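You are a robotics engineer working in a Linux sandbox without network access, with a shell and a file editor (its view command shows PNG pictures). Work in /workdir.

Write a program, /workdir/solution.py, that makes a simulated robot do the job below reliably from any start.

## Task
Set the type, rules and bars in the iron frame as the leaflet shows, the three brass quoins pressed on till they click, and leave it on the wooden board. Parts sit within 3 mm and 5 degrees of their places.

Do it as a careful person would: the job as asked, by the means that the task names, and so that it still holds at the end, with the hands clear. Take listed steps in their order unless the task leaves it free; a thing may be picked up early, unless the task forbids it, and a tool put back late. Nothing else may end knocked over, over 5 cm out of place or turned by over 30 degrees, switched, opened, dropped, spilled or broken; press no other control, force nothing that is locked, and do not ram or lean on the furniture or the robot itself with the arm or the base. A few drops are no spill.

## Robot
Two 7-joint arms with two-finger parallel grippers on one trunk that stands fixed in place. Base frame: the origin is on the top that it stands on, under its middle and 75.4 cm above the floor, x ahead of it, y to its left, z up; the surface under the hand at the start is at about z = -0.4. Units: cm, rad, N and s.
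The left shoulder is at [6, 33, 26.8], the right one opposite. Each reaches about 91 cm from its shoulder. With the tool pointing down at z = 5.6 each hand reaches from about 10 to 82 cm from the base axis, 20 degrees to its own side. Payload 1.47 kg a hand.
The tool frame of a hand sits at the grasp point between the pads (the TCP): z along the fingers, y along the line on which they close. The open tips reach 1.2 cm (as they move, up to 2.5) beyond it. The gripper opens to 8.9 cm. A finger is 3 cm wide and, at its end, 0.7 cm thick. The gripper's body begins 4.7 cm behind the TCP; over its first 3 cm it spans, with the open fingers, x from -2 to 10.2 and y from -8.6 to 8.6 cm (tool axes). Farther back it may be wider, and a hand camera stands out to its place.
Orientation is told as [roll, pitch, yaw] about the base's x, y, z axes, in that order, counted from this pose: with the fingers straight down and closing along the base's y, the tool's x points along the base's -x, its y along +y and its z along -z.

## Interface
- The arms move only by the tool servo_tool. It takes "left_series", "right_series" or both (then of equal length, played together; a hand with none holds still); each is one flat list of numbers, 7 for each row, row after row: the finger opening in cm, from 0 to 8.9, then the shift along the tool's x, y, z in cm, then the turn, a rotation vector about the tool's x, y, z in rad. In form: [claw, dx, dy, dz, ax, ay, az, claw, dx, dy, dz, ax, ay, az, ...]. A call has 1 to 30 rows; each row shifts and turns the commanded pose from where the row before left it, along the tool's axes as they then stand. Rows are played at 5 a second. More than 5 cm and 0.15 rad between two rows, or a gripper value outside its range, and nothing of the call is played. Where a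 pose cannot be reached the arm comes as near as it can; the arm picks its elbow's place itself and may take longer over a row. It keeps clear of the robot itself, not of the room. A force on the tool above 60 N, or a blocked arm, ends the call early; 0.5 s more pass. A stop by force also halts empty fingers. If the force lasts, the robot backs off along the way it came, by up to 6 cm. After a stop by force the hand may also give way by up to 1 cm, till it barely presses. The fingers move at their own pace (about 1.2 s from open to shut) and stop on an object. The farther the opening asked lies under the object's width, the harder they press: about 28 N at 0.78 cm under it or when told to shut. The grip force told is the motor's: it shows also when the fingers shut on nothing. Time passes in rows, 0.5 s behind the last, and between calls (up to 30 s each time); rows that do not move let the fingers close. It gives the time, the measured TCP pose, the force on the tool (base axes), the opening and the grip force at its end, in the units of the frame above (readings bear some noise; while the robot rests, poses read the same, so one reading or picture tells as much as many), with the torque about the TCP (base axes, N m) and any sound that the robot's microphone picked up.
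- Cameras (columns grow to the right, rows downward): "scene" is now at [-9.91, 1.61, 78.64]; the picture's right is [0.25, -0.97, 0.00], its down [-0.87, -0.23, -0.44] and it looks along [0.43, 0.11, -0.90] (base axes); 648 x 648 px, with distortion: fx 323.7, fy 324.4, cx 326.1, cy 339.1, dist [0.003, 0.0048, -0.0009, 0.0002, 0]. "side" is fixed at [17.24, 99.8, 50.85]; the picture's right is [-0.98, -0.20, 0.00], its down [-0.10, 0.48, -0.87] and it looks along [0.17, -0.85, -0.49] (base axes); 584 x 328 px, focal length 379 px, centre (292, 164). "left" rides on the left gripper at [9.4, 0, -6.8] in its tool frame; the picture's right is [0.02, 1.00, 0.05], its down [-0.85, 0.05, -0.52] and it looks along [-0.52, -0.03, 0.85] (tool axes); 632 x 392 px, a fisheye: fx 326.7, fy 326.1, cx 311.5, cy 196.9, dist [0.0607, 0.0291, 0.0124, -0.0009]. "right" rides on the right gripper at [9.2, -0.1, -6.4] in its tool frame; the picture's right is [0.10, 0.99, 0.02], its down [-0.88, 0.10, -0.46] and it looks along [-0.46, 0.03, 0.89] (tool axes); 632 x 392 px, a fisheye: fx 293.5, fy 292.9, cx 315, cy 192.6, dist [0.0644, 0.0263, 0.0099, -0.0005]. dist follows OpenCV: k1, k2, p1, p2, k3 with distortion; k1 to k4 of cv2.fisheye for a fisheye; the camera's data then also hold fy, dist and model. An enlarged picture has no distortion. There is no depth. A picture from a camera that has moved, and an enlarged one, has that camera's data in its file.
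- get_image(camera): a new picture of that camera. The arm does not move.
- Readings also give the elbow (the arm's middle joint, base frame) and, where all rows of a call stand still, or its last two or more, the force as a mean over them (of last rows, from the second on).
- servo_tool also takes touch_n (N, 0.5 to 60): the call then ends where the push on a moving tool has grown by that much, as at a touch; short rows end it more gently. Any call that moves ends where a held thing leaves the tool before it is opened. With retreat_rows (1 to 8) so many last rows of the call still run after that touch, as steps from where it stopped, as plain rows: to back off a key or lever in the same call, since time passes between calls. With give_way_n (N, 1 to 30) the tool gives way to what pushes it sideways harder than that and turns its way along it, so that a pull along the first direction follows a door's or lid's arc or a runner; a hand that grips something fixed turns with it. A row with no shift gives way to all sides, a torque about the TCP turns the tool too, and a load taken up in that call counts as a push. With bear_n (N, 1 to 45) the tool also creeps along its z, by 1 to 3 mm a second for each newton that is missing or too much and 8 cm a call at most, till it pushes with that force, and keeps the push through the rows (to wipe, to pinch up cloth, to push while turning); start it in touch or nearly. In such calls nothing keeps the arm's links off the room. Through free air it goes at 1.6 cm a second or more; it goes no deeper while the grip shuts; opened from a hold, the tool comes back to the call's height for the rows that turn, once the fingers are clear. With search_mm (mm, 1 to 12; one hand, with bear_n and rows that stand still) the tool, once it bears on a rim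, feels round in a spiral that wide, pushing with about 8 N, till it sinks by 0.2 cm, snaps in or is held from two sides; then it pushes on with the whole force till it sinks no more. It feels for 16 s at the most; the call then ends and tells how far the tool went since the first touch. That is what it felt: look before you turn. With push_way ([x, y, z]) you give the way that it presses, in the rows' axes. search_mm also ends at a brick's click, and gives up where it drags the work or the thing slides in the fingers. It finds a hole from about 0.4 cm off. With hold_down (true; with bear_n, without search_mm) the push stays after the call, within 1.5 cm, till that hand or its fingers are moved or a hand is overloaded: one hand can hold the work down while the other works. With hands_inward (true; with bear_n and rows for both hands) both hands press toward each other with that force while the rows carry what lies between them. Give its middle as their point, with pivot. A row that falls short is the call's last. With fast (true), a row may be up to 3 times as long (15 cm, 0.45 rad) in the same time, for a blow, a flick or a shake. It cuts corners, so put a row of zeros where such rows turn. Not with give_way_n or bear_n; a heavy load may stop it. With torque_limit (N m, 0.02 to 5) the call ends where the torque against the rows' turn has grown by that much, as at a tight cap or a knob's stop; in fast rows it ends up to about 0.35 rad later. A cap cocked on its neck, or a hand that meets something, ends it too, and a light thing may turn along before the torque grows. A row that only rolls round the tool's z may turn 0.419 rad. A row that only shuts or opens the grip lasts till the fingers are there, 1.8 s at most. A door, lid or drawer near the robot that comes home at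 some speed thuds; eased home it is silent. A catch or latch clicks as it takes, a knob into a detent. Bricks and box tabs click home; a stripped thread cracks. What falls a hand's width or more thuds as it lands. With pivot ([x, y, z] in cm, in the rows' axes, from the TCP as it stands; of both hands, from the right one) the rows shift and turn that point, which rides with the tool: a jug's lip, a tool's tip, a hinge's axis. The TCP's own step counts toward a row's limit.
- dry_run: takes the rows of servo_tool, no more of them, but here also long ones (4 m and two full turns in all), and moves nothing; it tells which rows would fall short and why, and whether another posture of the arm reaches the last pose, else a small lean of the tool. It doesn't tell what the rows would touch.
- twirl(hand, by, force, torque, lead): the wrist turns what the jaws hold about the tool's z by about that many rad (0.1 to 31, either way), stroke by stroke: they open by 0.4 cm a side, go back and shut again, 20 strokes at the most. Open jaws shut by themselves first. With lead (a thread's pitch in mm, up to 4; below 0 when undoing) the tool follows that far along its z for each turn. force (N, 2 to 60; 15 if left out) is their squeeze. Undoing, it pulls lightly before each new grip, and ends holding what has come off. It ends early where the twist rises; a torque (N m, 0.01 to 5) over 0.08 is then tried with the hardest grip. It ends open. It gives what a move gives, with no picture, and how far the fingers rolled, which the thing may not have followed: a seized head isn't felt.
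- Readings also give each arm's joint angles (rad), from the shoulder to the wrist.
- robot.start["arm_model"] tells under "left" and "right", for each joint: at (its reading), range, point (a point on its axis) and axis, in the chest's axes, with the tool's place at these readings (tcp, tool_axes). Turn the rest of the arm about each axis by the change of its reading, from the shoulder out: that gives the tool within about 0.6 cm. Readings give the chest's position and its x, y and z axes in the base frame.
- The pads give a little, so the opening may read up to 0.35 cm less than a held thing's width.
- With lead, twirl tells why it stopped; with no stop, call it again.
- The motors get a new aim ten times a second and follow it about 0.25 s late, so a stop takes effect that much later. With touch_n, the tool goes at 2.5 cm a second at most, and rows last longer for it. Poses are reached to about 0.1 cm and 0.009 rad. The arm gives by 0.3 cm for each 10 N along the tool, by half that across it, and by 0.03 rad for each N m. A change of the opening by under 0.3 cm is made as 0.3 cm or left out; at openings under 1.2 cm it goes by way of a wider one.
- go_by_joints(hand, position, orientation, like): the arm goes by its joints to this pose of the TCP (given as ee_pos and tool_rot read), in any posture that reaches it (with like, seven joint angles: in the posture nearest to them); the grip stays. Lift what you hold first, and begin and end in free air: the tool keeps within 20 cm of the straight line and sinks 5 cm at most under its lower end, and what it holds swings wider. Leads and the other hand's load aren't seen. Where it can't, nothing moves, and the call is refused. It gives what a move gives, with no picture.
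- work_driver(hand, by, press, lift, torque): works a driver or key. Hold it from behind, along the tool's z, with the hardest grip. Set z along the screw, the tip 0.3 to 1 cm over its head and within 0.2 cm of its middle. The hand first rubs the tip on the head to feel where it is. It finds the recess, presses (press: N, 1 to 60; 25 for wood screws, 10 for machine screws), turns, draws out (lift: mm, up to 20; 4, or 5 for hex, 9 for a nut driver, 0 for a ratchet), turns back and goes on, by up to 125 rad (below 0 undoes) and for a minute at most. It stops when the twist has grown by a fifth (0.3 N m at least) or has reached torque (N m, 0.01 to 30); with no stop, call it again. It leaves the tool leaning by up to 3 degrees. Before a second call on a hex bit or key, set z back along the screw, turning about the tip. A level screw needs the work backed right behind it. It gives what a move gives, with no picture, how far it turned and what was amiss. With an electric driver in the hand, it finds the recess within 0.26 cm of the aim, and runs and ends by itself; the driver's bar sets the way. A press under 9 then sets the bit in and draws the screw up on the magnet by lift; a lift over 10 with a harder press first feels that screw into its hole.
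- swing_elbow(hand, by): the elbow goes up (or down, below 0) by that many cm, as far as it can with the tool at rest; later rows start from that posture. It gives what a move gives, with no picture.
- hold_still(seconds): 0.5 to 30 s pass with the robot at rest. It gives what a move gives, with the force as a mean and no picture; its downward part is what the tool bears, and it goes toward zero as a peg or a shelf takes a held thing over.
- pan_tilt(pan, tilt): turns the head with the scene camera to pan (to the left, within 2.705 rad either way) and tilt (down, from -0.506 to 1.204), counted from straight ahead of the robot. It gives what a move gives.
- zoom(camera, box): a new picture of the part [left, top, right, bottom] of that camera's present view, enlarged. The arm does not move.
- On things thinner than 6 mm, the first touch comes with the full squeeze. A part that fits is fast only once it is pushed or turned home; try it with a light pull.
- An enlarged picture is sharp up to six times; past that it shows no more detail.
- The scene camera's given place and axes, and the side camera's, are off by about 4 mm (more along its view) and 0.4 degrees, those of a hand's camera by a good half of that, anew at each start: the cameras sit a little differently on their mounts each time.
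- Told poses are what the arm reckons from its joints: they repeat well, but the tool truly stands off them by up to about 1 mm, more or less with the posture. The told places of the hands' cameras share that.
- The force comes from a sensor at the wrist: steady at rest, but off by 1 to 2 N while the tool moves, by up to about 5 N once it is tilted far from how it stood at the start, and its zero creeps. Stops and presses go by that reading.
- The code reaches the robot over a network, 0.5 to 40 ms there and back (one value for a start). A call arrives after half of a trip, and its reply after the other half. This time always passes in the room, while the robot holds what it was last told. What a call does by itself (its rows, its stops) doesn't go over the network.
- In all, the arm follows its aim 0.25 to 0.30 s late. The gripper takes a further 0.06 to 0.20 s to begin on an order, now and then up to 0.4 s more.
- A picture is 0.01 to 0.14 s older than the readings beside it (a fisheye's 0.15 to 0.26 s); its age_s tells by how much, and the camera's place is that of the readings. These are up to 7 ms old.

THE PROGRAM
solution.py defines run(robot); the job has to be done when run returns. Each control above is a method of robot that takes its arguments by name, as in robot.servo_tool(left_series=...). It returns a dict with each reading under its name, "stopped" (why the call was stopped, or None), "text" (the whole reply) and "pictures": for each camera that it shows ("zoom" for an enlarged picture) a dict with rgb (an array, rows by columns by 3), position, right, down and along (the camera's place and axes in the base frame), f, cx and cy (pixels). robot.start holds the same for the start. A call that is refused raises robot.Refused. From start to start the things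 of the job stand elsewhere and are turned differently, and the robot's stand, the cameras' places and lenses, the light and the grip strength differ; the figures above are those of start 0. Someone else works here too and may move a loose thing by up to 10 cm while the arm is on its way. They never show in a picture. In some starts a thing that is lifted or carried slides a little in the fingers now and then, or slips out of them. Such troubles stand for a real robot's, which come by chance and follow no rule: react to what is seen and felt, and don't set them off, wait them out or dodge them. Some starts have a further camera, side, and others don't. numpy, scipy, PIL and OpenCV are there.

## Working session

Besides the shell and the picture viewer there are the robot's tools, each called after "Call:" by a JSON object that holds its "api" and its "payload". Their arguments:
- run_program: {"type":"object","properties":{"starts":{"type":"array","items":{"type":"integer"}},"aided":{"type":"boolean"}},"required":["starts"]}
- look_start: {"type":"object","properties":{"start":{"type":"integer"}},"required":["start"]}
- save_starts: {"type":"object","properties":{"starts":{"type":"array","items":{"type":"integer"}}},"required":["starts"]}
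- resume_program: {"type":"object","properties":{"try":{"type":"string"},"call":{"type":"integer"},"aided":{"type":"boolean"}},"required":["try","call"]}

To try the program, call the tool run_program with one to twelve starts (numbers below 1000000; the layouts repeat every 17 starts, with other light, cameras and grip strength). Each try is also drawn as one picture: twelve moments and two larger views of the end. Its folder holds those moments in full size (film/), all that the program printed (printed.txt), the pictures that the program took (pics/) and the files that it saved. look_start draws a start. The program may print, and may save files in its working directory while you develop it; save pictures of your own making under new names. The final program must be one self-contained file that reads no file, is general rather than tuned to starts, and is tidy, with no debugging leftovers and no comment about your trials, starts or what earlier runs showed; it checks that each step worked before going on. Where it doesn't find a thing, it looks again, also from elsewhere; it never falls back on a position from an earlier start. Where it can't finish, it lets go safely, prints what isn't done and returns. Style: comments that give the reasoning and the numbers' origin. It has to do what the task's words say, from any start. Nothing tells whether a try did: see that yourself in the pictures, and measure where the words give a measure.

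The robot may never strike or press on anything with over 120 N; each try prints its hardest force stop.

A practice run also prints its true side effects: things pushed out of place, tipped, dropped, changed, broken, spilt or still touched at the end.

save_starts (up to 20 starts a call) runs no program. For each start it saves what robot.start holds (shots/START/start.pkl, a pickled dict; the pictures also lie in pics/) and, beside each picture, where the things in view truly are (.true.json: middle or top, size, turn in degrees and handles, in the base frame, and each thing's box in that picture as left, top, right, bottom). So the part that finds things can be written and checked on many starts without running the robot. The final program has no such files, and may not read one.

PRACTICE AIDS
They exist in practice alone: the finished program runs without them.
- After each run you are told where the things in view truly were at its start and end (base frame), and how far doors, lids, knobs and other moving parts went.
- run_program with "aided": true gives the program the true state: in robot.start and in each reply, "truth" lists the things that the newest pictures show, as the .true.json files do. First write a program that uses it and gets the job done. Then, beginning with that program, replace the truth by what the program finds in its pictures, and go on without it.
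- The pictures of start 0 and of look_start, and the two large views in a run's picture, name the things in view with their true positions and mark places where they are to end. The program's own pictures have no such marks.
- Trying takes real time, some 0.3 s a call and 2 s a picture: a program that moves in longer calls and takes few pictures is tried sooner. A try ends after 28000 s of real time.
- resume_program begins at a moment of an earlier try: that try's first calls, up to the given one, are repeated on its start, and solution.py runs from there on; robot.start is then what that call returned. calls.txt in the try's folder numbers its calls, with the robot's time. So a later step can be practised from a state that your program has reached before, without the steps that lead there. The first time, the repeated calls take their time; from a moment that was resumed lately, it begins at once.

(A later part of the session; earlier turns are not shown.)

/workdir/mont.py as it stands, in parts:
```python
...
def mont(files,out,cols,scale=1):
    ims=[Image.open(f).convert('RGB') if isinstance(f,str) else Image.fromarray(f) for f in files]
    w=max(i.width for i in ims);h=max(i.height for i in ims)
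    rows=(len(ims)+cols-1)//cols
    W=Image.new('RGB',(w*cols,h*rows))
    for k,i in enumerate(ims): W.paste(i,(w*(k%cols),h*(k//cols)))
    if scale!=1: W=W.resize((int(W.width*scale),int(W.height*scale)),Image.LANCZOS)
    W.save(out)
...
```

Call:
{"api": "run_program", "payload": {"starts": [0,1,2,4,5,7,8,10,12,16], "aided": true}}

```text
start 0: the program ran to its end; ended at 10 s after 8 calls; force stops 0; side effects: none; picture: runs/006_start0/film.png
truly, at the start (base frame, cm): iron frame middle [30.3, 12.7, 1.5], turned -98.0 degrees; wooden board top [32.2, 12.4, -0.4], turned -98.0 degrees; wooden rule middle [36.5, -11.3, 1.7], turned -103.0 degrees; star ornament middle [36.1, 34.3, 1.7], turned -2.0 degrees; wood letter n middle [43.3, 48.3, 1.7], turned -86.0 degrees; wood letter e middle [35.2, 39.1, 1.7], turned 103.0 degrees; wood letter p middle [37.2, 48.3, 1.7], turned -109.0 degrees; wood letter o middle [40.3, 27.1, 1.7], turned -92.0 degrees; star ornament middle [28.9, 35.6, 1.7], turned 64.0 degrees; wooden rule middle [34.4, -8.6, 1.7], turned 75.0 degrees; wood letter o middle [43.1, 38.1, 1.7], turned 131.0 degrees; wood letter i middle [26.1, 29.7, 1.7], turned -98.0 degrees; wood letter d middle [46.6, 15.9, 1.7], turned 82.0 degrees; wood letter u middle [12.0, 41.9, 0.8], turned -104.0 degrees; wood letter t middle [45.5, 22.3, 1.7], turned 42.0 degrees; wood letter s middle [28.6, 42.1, 1.7], turned -95.0 degrees
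truly, at the end (base frame, cm): iron frame middle [30.3, 12.7, 1.5], turned -98.0 degrees; wooden board top [32.2, 12.4, -0.4], turned -98.0 degrees; wooden rule middle [36.5, -11.3, 1.7], turned -103.0 degrees; star ornament middle [36.1, 34.3, 1.7], turned -2.0 degrees; wood letter n middle [43.3, 48.3, 1.7], turned -86.0 degrees; wood letter e middle [35.2, 39.1, 1.7], turned 103.0 degrees; wood letter p middle [37.2, 48.3, 1.7], turned -109.0 degrees; wood letter o middle [40.3, 27.1, 1.7], turned -92.0 degrees; star ornament middle [28.9, 35.6, 1.7], turned 64.0 degrees; wooden rule middle [34.4, -8.6, 1.7], turned 75.0 degrees; wood letter o middle [43.1, 38.1, 1.7], turned 131.0 degrees; wood letter i middle [26.1, 29.7, 1.7], turned -98.0 degrees; wood letter d middle [46.6, 15.9, 1.7], turned 82.0 degrees; wood letter u middle [12.0, 41.9, 0.8], turned -104.0 degrees; wood letter t middle [45.5, 22.3, 1.7], turned 42.0 degrees; wood letter s middle [28.6, 42.1, 1.7], turned -95.0 degrees

start 1: the program ran to its end; ended at 7 s after 8 calls; force stops 0; side effects: none; picture: runs/006_start1/film.png
truly, at the start (base frame, cm): iron frame middle [27.2, -17.5, 0.9], turned -91.0 degrees; wooden board top [29.1, -17.5, -1.0], turned -91.0 degrees; wooden rule middle [37.3, -37.1, 1.0], turned 83.0 degrees; star ornament middle [35.3, 0.6, 1.0], turned -30.0 degrees; wood letter n middle [38.0, 8.9, 1.0], turned -166.0 degrees; wood letter e middle [3.0, 17.1, 0.2], turned -134.0 degrees; wood letter p middle [28.8, 11.6, 1.0], turned 16.0 degrees; wood letter o middle [41.6, -4.3, 1.0], turned -39.0 degrees; star ornament middle [21.3, 4.6, 1.0], turned -54.0 degrees; wooden rule middle [34.3, -39.2, 1.0], turned 89.0 degrees; wood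 letter o middle [38.4, 15.2, 1.0], turned 150.0 degrees; wood letter i middle [21.3, -1.6, 1.0], turned -91.0 degrees; wood letter d middle [28.8, -1.7, 1.0], turned -91.0 degrees; wood letter u middle [11.1, 9.3, 0.2], turned 12.0 degrees; wood letter t middle [26.5, 16.8, 1.0], turned -79.0 degrees; wood letter s middle [40.2, -10.3, 1.0], turned 98.0 degrees
truly, at the end (base frame, cm): iron frame middle [27.2, -17.5, 0.9], turned -91.0 degrees; wooden board top [29.1, -17.5, -1.0], turned -91.0 degrees; wooden rule middle [37.3, -37.1, 1.0], turned 83.0 degrees; star ornament middle [35.3, 0.6, 1.0], turned -30.0 degrees; wood letter n middle [38.0, 8.9, 1.0], turned -166.0 degrees; wood letter e middle [3.0, 17.1, 0.2], turned -134.0 degrees; wood letter p middle [28.8, 11.6, 1.0], turned 16.0 degrees; wood letter o middle [41.6, -4.3, 1.0], turned -39.0 degrees; star ornament middle [21.3, 4.6, 1.0], turned -54.0 degrees; wooden rule middle [34.3, -39.2, 1.0], turned 89.0 degrees; wood letter o middle [38.4, 15.2, 1.0], turned 150.0 degrees; wood letter i middle [21.3, -1.6, 1.0], turned -91.0 degrees; wood letter d middle [28.8, -1.7, 1.0], turned -91.0 degrees; wood letter u middle [11.1, 9.3, 0.2], turned 12.0 degrees; wood letter t middle [26.5, 16.8, 1.0], turned -79.0 degrees; wood letter s middle [40.2, -10.3, 1.0], turned 98.0 degrees

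start 2: the program ran to its end; ended at 7 s after 8 calls; force stops 0; side effects: none; picture: runs/006_start2/film.png
truly, at the start (base frame, cm): iron frame middle [30.7, -6.3, 1.8], turned -77.0 degrees; wooden board top [32.6, -5.9, -0.1], turned -77.0 degrees; wooden rule middle [45.5, -25.6, 1.9], turned 104.0 degrees; star ornament middle [26.7, 17.0, 1.9], turned 117.0 degrees; wood letter n middle [41.6, 9.0, 1.9], turned -129.0 degrees; wood letter e middle [35.8, 11.7, 1.9], turned 14.0 degrees; wood letter p middle [25.4, 27.9, 1.9], turned 95.0 degrees; wood letter o middle [32.8, 29.9, 1.9], turned 136.0 degrees; star ornament middle [5.7, 10.1, 1.1], turned -86.0 degrees; wooden rule middle [42.3, -24.7, 1.9], turned 105.0 degrees; wood letter o middle [17.1, 26.5, 1.9], turned 96.0 degrees; wood letter i middle [21.2, 7.6, 1.9], turned -77.0 degrees; wood letter d middle [28.6, 9.3, 1.9], turned -77.0 degrees; wood letter u middle [32.7, 22.0, 1.9], turned 104.0 degrees; wood letter t middle [41.7, 15.1, 1.9], turned 23.0 degrees; wood letter s middle [16.4, 21.2, 1.9], turned 103.0 degrees
truly, at the end (base frame, cm): iron frame middle [30.7, -6.3, 1.8], turned -77.0 degrees; wooden board top [32.6, -5.9, -0.1], turned -77.0 degrees; wooden rule middle [45.5, -25.6, 1.9], turned 104.0 degrees; star ornament middle [26.7, 17.0, 1.9], turned 117.0 degrees; wood letter n middle [41.6, 9.0, 1.9], turned -129.0 degrees; wood letter e middle [35.8, 11.7, 1.9], turned 14.0 degrees; wood letter p middle [25.4, 27.9, 1.9], turned 95.0 degrees; wood letter o middle [32.8, 29.9, 1.9], turned 136.0 degrees; star ornament middle [5.7, 10.1, 1.1], turned -86.0 degrees; wooden rule middle [42.3, -24.7, 1.9], turned 105.0 degrees; wood letter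 o middle [17.1, 26.5, 1.9], turned 96.0 degrees; wood letter i middle [21.2, 7.6, 1.9], turned -77.0 degrees; wood letter d middle [28.6, 9.3, 1.9], turned -77.0 degrees; wood letter u middle [32.7, 22.0, 1.9], turned 104.0 degrees; wood letter t middle [41.7, 15.1, 1.9], turned 23.0 degrees; wood letter s middle [16.4, 21.2, 1.9], turned 103.0 degrees

start 4: the program ran to its end; ended at 8 s after 8 calls; force stops 0; side effects: none; picture: runs/006_start4/film.png
truly, at the start (base frame, cm): iron frame middle [27.6, -9.5, 1.7], turned -88.0 degrees; wooden board top [29.6, -9.4, -0.2], turned -88.0 degrees; wooden rule middle [41.6, -31.4, 1.8], turned 96.0 degrees; star ornament middle [42.1, 10.7, 1.8], turned 111.0 degrees; wood letter n middle [17.7, 25.0, 1.8], turned -122.0 degrees; wood letter e middle [25.9, 20.1, 1.8], turned 106.0 degrees; wood letter p middle [26.3, 27.2, 1.8], turned 47.0 degrees; wood letter o middle [42.2, -2.9, 1.8], turned 5.0 degrees; star ornament middle [21.8, 13.6, 1.8], turned 97.0 degrees; wooden rule middle [36.2, -31.6, 1.8], turned 92.0 degrees; wood letter o middle [35.8, 26.4, 1.8], turned -88.0 degrees; wood letter i middle [20.6, 6.7, 1.8], turned -88.0 degrees; wood letter d middle [28.5, 7.0, 1.8], turned -88.0 degrees; wood letter u middle [42.7, -11.0, 1.8], turned -37.0 degrees; wood letter t middle [36.0, 15.6, 1.8], turned 106.0 degrees; wood letter s middle [19.0, 19.9, 1.8], turned 79.0 degrees
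truly, at the end (base frame, cm): iron frame middle [27.6, -9.5, 1.7], turned -88.0 degrees; wooden board top [29.6, -9.4, -0.2], turned -88.0 degrees; wooden rule middle [41.6, -31.4, 1.8], turned 96.0 degrees; star ornament middle [42.1, 10.7, 1.8], turned 111.0 degrees; wood letter n middle [17.7, 25.0, 1.8], turned -122.0 degrees; wood letter e middle [25.9, 20.1, 1.8], turned 106.0 degrees; wood letter p middle [26.3, 27.2, 1.8], turned 47.0 degrees; wood letter o middle [42.2, -2.9, 1.8], turned 5.0 degrees; star ornament middle [21.8, 13.6, 1.8], turned 97.0 degrees; wooden rule middle [36.2, -31.6, 1.8], turned 92.0 degrees; wood letter o middle [35.8, 26.4, 1.8], turned -88.0 degrees; wood letter i middle [20.6, 6.7, 1.8], turned -88.0 degrees; wood letter d middle [28.5, 7.0, 1.8], turned -88.0 degrees; wood letter u middle [42.7, -11.0, 1.8], turned -37.0 degrees; wood letter t middle [36.0, 15.6, 1.8], turned 106.0 degrees; wood letter s middle [19.0, 19.9, 1.8], turned 79.0 degrees

start 5: the program ran to its end; ended at 8 s after 8 calls; force stops 0; side effects: none; picture: runs/006_start5/film.png
truly, at the start (base frame, cm): iron frame middle [27.6, -7.7, 1.4], turned -89.0 degrees; wooden board top [29.5, -7.7, -0.5], turned -89.0 degrees; wooden rule middle [39.8, -28.6, 1.5], turned 104.0 degrees; star ornament middle [28.3, 14.4, 1.5], turned 31.0 degrees; wood letter n middle [37.3, 20.6, 1.5], turned -90.0 degrees; wood letter e middle [39.5, -0.6, 1.5], turned -173.0 degrees; wood letter p middle [19.8, 27.9, 1.5], turned -100.0 degrees; wood letter o middle [40.6, 7.9, 1.5], turned -88.0 degrees; star ornament middle [21.3, 16.3, 1.5], turned -118.0 degrees; wooden rule middle [34.4, -30.7, 1.5], turned 94.0 degrees; wood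 letter o middle [34.9, 29.0, 1.5], turned -107.0 degrees; wood letter i middle [21.2, 8.4, 1.5], turned -89.0 degrees; wood letter d middle [35.8, 8.7, 1.5], turned 104.0 degrees; wood letter u middle [28.4, 28.7, 1.5], turned -173.0 degrees; wood letter t middle [22.0, 21.7, 1.5], turned 36.0 degrees; wood letter s middle [29.7, 20.1, 1.5], turned 163.0 degrees
truly, at the end (base frame, cm): iron frame middle [27.6, -7.7, 1.4], turned -89.0 degrees; wooden board top [29.5, -7.7, -0.5], turned -89.0 degrees; wooden rule middle [39.8, -28.6, 1.5], turned 104.0 degrees; star ornament middle [28.3, 14.4, 1.5], turned 31.0 degrees; wood letter n middle [37.3, 20.6, 1.5], turned -90.0 degrees; wood letter e middle [39.5, -0.6, 1.5], turned -173.0 degrees; wood letter p middle [19.8, 27.9, 1.5], turned -100.0 degrees; wood letter o middle [40.6, 7.9, 1.5], turned -88.0 degrees; star ornament middle [21.3, 16.3, 1.5], turned -118.0 degrees; wooden rule middle [34.4, -30.7, 1.5], turned 94.0 degrees; wood letter o middle [34.9, 29.0, 1.5], turned -107.0 degrees; wood letter i middle [21.2, 8.4, 1.5], turned -89.0 degrees; wood letter d middle [35.8, 8.7, 1.5], turned 104.0 degrees; wood letter u middle [28.4, 28.7, 1.5], turned -173.0 degrees; wood letter t middle [22.0, 21.7, 1.5], turned 36.0 degrees; wood letter s middle [29.7, 20.1, 1.5], turned 163.0 degrees

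start 7: the program ran to its end; ended at 7 s after 8 calls; force stops 0; side effects: none; picture: runs/006_start7/film.png
truly, at the start (base frame, cm): iron frame middle [28.5, 4.7, 1.2], turned -91.0 degrees; wooden board top [30.5, 4.7, -0.7], turned -91.0 degrees; wooden rule middle [39.5, -17.9, 1.4], turned 89.0 degrees; star ornament middle [29.1, 26.0, 1.4], turned 97.0 degrees; wood letter n middle [37.6, 32.4, 1.4], turned -178.0 degrees; wood letter e middle [43.5, 4.5, 1.4], turned 173.0 degrees; wood letter p middle [43.7, 16.1, 1.4], turned 80.0 degrees; wood letter o middle [39.0, 19.7, 1.4], turned 95.0 degrees; star ornament middle [20.6, 27.4, 1.4], turned 76.0 degrees; wooden rule middle [35.7, -16.7, 1.4], turned 89.0 degrees; wood letter o middle [21.2, 38.8, 1.4], turned 33.0 degrees; wood letter i middle [22.4, 20.4, 1.4], turned -91.0 degrees; wood letter d middle [30.3, 20.2, 1.4], turned -91.0 degrees; wood letter u middle [39.4, 39.4, 1.4], turned -178.0 degrees; wood letter t middle [39.9, 25.8, 1.4], turned -98.0 degrees; wood letter s middle [21.0, 32.3, 1.4], turned -117.0 degrees
truly, at the end (base frame, cm): iron frame middle [28.5, 4.7, 1.2], turned -91.0 degrees; wooden board top [30.5, 4.7, -0.7], turned -91.0 degrees; wooden rule middle [39.5, -17.9, 1.4], turned 89.0 degrees; star ornament middle [29.1, 26.0, 1.4], turned 97.0 degrees; wood letter n middle [37.6, 32.4, 1.4], turned -178.0 degrees; wood letter e middle [43.5, 4.5, 1.4], turned 173.0 degrees; wood letter p middle [43.7, 16.1, 1.4], turned 80.0 degrees; wood letter o middle [39.0, 19.7, 1.4], turned 95.0 degrees; star ornament middle [20.6, 27.4, 1.4], turned 76.0 degrees; wooden rule middle [35.7, -16.7, 1.4], turned 89.0 degrees; wood letter o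 middle [21.2, 38.8, 1.4], turned 33.0 degrees; wood letter i middle [22.4, 20.4, 1.4], turned -91.0 degrees; wood letter d middle [30.3, 20.2, 1.4], turned -91.0 degrees; wood letter u middle [39.4, 39.4, 1.4], turned -178.0 degrees; wood letter t middle [39.9, 25.8, 1.4], turned -98.0 degrees; wood letter s middle [21.0, 32.3, 1.4], turned -117.0 degrees

start 8: the program ran to its end; ended at 9 s after 8 calls; force stops 0; side effects: none; picture: runs/006_start8/film.png
truly, at the start (base frame, cm): iron frame middle [25.6, 11.4, 1.7], turned -104.0 degrees; wooden board top [27.5, 10.9, -0.2], turned -104.0 degrees; wooden rule middle [35.4, 4.5, 1.9], turned 79.0 degrees; star ornament middle [32.2, 32.8, 1.9], turned 79.0 degrees; wood letter n middle [25.2, 43.9, 1.9], turned 165.0 degrees; wood letter e middle [13.8, 42.5, 1.0], turned 158.0 degrees; wood letter p middle [40.9, 27.4, 1.9], turned 71.0 degrees; wood letter o middle [41.0, 18.6, 1.9], turned -54.0 degrees; star ornament middle [23.6, 35.3, 1.9], turned 94.0 degrees; wooden rule middle [28.7, -11.6, 1.9], turned 81.0 degrees; wood letter o middle [33.8, 45.0, 1.9], turned 169.0 degrees; wood letter i middle [23.1, 27.9, 1.9], turned -104.0 degrees; wood letter d middle [30.7, 26.0, 1.9], turned -104.0 degrees; wood letter u middle [43.8, 40.4, 1.9], turned -17.0 degrees; wood letter t middle [40.1, 34.2, 1.9], turned -120.0 degrees; wood letter s middle [35.1, 37.2, 1.9], turned 77.0 degrees
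truly, at the end (base frame, cm): iron frame middle [25.6, 11.4, 1.7], turned -104.0 degrees; wooden board top [27.5, 10.9, -0.2], turned -104.0 degrees; wooden rule middle [35.4, 4.5, 1.9], turned 79.0 degrees; star ornament middle [32.2, 32.8, 1.9], turned 79.0 degrees; wood letter n middle [25.2, 43.9, 1.9], turned 165.0 degrees; wood letter e middle [13.8, 42.5, 1.0], turned 158.0 degrees; wood letter p middle [40.9, 27.4, 1.9], turned 71.0 degrees; wood letter o middle [41.0, 18.6, 1.9], turned -54.0 degrees; star ornament middle [23.6, 35.3, 1.9], turned 94.0 degrees; wooden rule middle [28.7, -11.6, 1.9], turned 81.0 degrees; wood letter o middle [33.8, 45.0, 1.9], turned 169.0 degrees; wood letter i middle [23.1, 27.9, 1.9], turned -104.0 degrees; wood letter d middle [30.7, 26.0, 1.9], turned -104.0 degrees; wood letter u middle [43.8, 40.4, 1.9], turned -17.0 degrees; wood letter t middle [40.1, 34.2, 1.9], turned -120.0 degrees; wood letter s middle [35.1, 37.2, 1.9], turned 77.0 degrees

start 10: the program ran to its end; ended at 7 s after 8 calls; force stops 0; side effects: none; picture: runs/006_start10/film.png
truly, at the start (base frame, cm): iron frame middle [30.5, 4.6, 0.9], turned -80.0 degrees; wooden board top [32.4, 4.9, -0.9], turned -80.0 degrees; wooden rule middle [44.8, -16.2, 1.1], turned 104.0 degrees; star ornament middle [28.6, 27.7, 1.1], turned 37.0 degrees; wood letter n middle [16.6, 35.9, 1.1], turned -65.0 degrees; wood letter e middle [27.1, 33.2, 1.1], turned -85.0 degrees; wood letter p middle [43.5, 10.6, 1.1], turned -100.0 degrees; wood letter o middle [37.6, 21.1, 1.1], turned -52.0 degrees; star ornament middle [21.6, 26.9, 1.1], turned -128.0 degrees; wooden rule middle [40.5, -15.1, 1.1], turned 88.0 degrees;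 wood letter o middle [42.0, 21.8, 1.1], turned 173.0 degrees; wood letter i middle [21.9, 19.5, 1.1], turned -80.0 degrees; wood letter d middle [29.2, 20.8, 1.1], turned -80.0 degrees; wood letter u middle [25.6, 40.5, 1.1], turned 132.0 degrees; wood letter t middle [36.1, 33.9, 1.1], turned 160.0 degrees; wood letter s middle [19.8, 31.9, 1.1], turned 100.0 degrees
truly, at the end (base frame, cm): iron frame middle [30.5, 4.6, 0.9], turned -80.0 degrees; wooden board top [32.4, 4.9, -0.9], turned -80.0 degrees; wooden rule middle [44.8, -16.2, 1.1], turned 104.0 degrees; star ornament middle [28.6, 27.7, 1.1], turned 37.0 degrees; wood letter n middle [16.6, 35.9, 1.1], turned -65.0 degrees; wood letter e middle [27.1, 33.2, 1.1], turned -85.0 degrees; wood letter p middle [43.5, 10.6, 1.1], turned -100.0 degrees; wood letter o middle [37.6, 21.1, 1.1], turned -52.0 degrees; star ornament middle [21.6, 26.9, 1.1], turned -128.0 degrees; wooden rule middle [40.5, -15.1, 1.1], turned 88.0 degrees; wood letter o middle [42.0, 21.8, 1.1], turned 173.0 degrees; wood letter i middle [21.9, 19.5, 1.1], turned -80.0 degrees; wood letter d middle [29.2, 20.8, 1.1], turned -80.0 degrees; wood letter u middle [25.6, 40.5, 1.1], turned 132.0 degrees; wood letter t middle [36.1, 33.9, 1.1], turned 160.0 degrees; wood letter s middle [19.8, 31.9, 1.1], turned 100.0 degrees

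start 12: the program ran to its end; ended at 8 s after 8 calls; force stops 0; side effects: none; picture: runs/006_start12/film.png
truly, at the start (base frame, cm): iron frame middle [28.8, -4.5, 1.7], turned -89.0 degrees; wooden board top [30.8, -4.5, -0.2], turned -89.0 degrees; wooden rule middle [40.6, -23.9, 1.9], turned 89.0 degrees; star ornament middle [29.9, 16.7, 1.9], turned 102.0 degrees; wood letter n middle [43.6, 2.5, 1.9], turned -125.0 degrees; wood letter e middle [3.2, 22.0, 1.0], turned 150.0 degrees; wood letter p middle [22.8, 29.1, 1.9], turned 11.0 degrees; wood letter o middle [36.9, 12.1, 1.9], turned 176.0 degrees; star ornament middle [20.7, 19.2, 1.9], turned 107.0 degrees; wooden rule middle [37.3, -27.5, 1.9], turned -100.0 degrees; wood letter o middle [37.3, 27.3, 1.9], turned 25.0 degrees; wood letter i middle [22.1, 10.6, 1.9], turned -89.0 degrees; wood letter d middle [30.0, 10.8, 1.9], turned -89.0 degrees; wood letter u middle [37.2, 18.2, 1.9], turned -91.0 degrees; wood letter t middle [28.9, 30.0, 1.9], turned -144.0 degrees; wood letter s middle [29.8, 22.7, 1.9], turned 35.0 degrees
truly, at the end (base frame, cm): iron frame middle [28.8, -4.5, 1.7], turned -89.0 degrees; wooden board top [30.8, -4.5, -0.2], turned -89.0 degrees; wooden rule middle [40.6, -23.9, 1.9], turned 89.0 degrees; star ornament middle [29.9, 16.7, 1.9], turned 102.0 degrees; wood letter n middle [43.6, 2.5, 1.9], turned -125.0 degrees; wood letter e middle [3.2, 22.0, 1.0], turned 150.0 degrees; wood letter p middle [22.8, 29.1, 1.9], turned 11.0 degrees; wood letter o middle [36.9, 12.1, 1.9], turned 176.0 degrees; star ornament middle [20.7, 19.2, 1.9], turned 107.0 degrees; wooden rule middle [37.3, -27.5, 1.9], turned -100.0 degrees; wood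 letter o middle [37.3, 27.3, 1.9], turned 25.0 degrees; wood letter i middle [22.1, 10.6, 1.9], turned -89.0 degrees; wood letter d middle [30.0, 10.8, 1.9], turned -89.0 degrees; wood letter u middle [37.2, 18.2, 1.9], turned -91.0 degrees; wood letter t middle [28.9, 30.0, 1.9], turned -144.0 degrees; wood letter s middle [29.8, 22.7, 1.9], turned 35.0 degrees

start 16: the program ran to its end; ended at 9 s after 8 calls; force stops 0; side effects: none; picture: runs/006_start16/film.png
truly, at the start (base frame, cm): iron frame middle [26.4, 9.2, 1.5], turned -105.0 degrees; wooden board top [28.2, 8.7, -0.4], turned -105.0 degrees; wooden rule middle [33.9, -12.7, 1.6], turned 61.0 degrees; star ornament middle [44.1, 20.3, 1.6], turned -104.0 degrees; wood letter n middle [42.7, 32.4, 1.6], turned 52.0 degrees; wood letter e middle [29.3, 37.4, 1.6], turned 121.0 degrees; wood letter p middle [36.7, 42.0, 1.6], turned 81.0 degrees; wood letter o middle [40.4, 5.0, 1.6], turned 47.0 degrees; star ornament middle [23.8, 32.7, 1.6], turned 94.0 degrees; wooden rule middle [28.1, -12.8, 1.6], turned 75.0 degrees; wood letter o middle [39.0, 28.5, 1.6], turned -28.0 degrees; wood letter i middle [24.5, 25.5, 1.6], turned -105.0 degrees; wood letter d middle [42.5, 40.8, 1.6], turned -169.0 degrees; wood letter u middle [41.5, 13.1, 1.6], turned -178.0 degrees; wood letter t middle [27.6, 42.7, 1.6], turned 87.0 degrees; wood letter s middle [33.5, 33.3, 1.6], turned 10.0 degrees
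truly, at the end (base frame, cm): iron frame middle [26.4, 9.2, 1.5], turned -105.0 degrees; wooden board top [28.2, 8.7, -0.4], turned -105.0 degrees; wooden rule middle [33.9, -12.7, 1.6], turned 61.0 degrees; star ornament middle [44.1, 20.3, 1.6], turned -104.0 degrees; wood letter n middle [42.7, 32.4, 1.6], turned 52.0 degrees; wood letter e middle [29.3, 37.4, 1.6], turned 121.0 degrees; wood letter p middle [36.7, 42.0, 1.6], turned 81.0 degrees; wood letter o middle [40.4, 5.0, 1.6], turned 47.0 degrees; star ornament middle [23.8, 32.7, 1.6], turned 94.0 degrees; wooden rule middle [28.1, -12.8, 1.6], turned 75.0 degrees; wood letter o middle [39.0, 28.5, 1.6], turned -28.0 degrees; wood letter i middle [24.5, 25.5, 1.6], turned -105.0 degrees; wood letter d middle [42.5, 40.8, 1.6], turned -169.0 degrees; wood letter u middle [41.5, 13.1, 1.6], turned -178.0 degrees; wood letter t middle [27.6, 42.7, 1.6], turned 87.0 degrees; wood letter s middle [33.5, 33.3, 1.6], turned 10.0 degrees
```

```bash
cd /workdir; cat runs/006_start{0,8}/log.txt | cut -c1-260; grep -l refused runs/006*/log.txt; ls runs/006_start0/pics | grep png | tr '\n' ' '; python3 - <<'EOF'
import glob,cv2,numpy as np,mont
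R=sorted(glob.glob('runs/006_*'))
sift=cv2.SIFT_create(); ims=[cv2.imread(sorted(glob.glob(r+'/pics/*zoom.png'))[-1],0) for r in R]
ref=ims[R.index('runs/006_start7')]; k0,d0=sift.detectAndCompute(ref,None); W=[]
for r,im in zip(R,ims):
    k,d=sift.detectAndCompute(im,None); m=[a for a,b in cv2.BFMatcher().knnMatch(d,d0,k=2) if a.distance<.7*b.distance]
    H,_=cv2.findHomography(np.float32([k[a.queryIdx].pt for a in m]),np.float32([k0[a.trainIdx].pt for a in m]),cv2.RANSAC,1.5)
    W.append(cv2.warpPerspective(im,H,(648,648)))
mean=np.mean(W,0).astype(np.uint8)
mont.mont([np.dstack([mean]*3)]+[sorted(glob.glob(f'runs/006_start{s}/pics/*zoom.png'))[i] for s,i in((8,0),(1,2))],'v/a.png',3)
EOF
```

```text
5.5 left None [23.99, 64.18, 22.01] [-0.002, 0.002, 2.618] F [0.0, 0.1, -0.2] w 8.89 0.1 []
[-1.038, -0.257, 0.689, 2.18, 0.176, 1.168, 2.707] [-0.742, -0.377, -0.279, 2.424, -0.113, 1.082, -1.473]
8.4 right None [24.08, -64.17, 21.98] [0.005, 0.002, -2.618] F [-0.3, 0.0, 0.1] w 8.89 0.1 []
[0.496, 0.086, 0.159, 1.648, -0.014, 1.408, -2.485] [-0.773, -0.375, -0.25, 2.428, -0.101, 1.077, -1.482]
5.2 left None [23.99, 64.15, 22.02] [0.0, 0.002, 2.616] F [-0.3, -0.3, -0.1] w 8.88 0.1 []
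[-1.175, -0.417, 0.574, 2.112, 0.225, 1.389, 2.459] [-0.766, -0.375, -0.257, 2.424, -0.105, 1.082, -1.484]
7.8 right None [23.96, -64.2, 21.99] [0.0, 0.005, -2.618] F [0.4, 0.3, 0.1] w 8.88 0.2 []
[0.766, 0.065, 0.084, 1.812, -0.005, 1.267, -2.29] [-0.771, -0.374, -0.255, 2.424, -0.099, 1.082, -1.487]
000_left.png 000_right.png 000_scene.png 000_side.png 005_scene.png 006_zoom.png 007_zoom.png 008_zoom.png 009_zoom.png 
```

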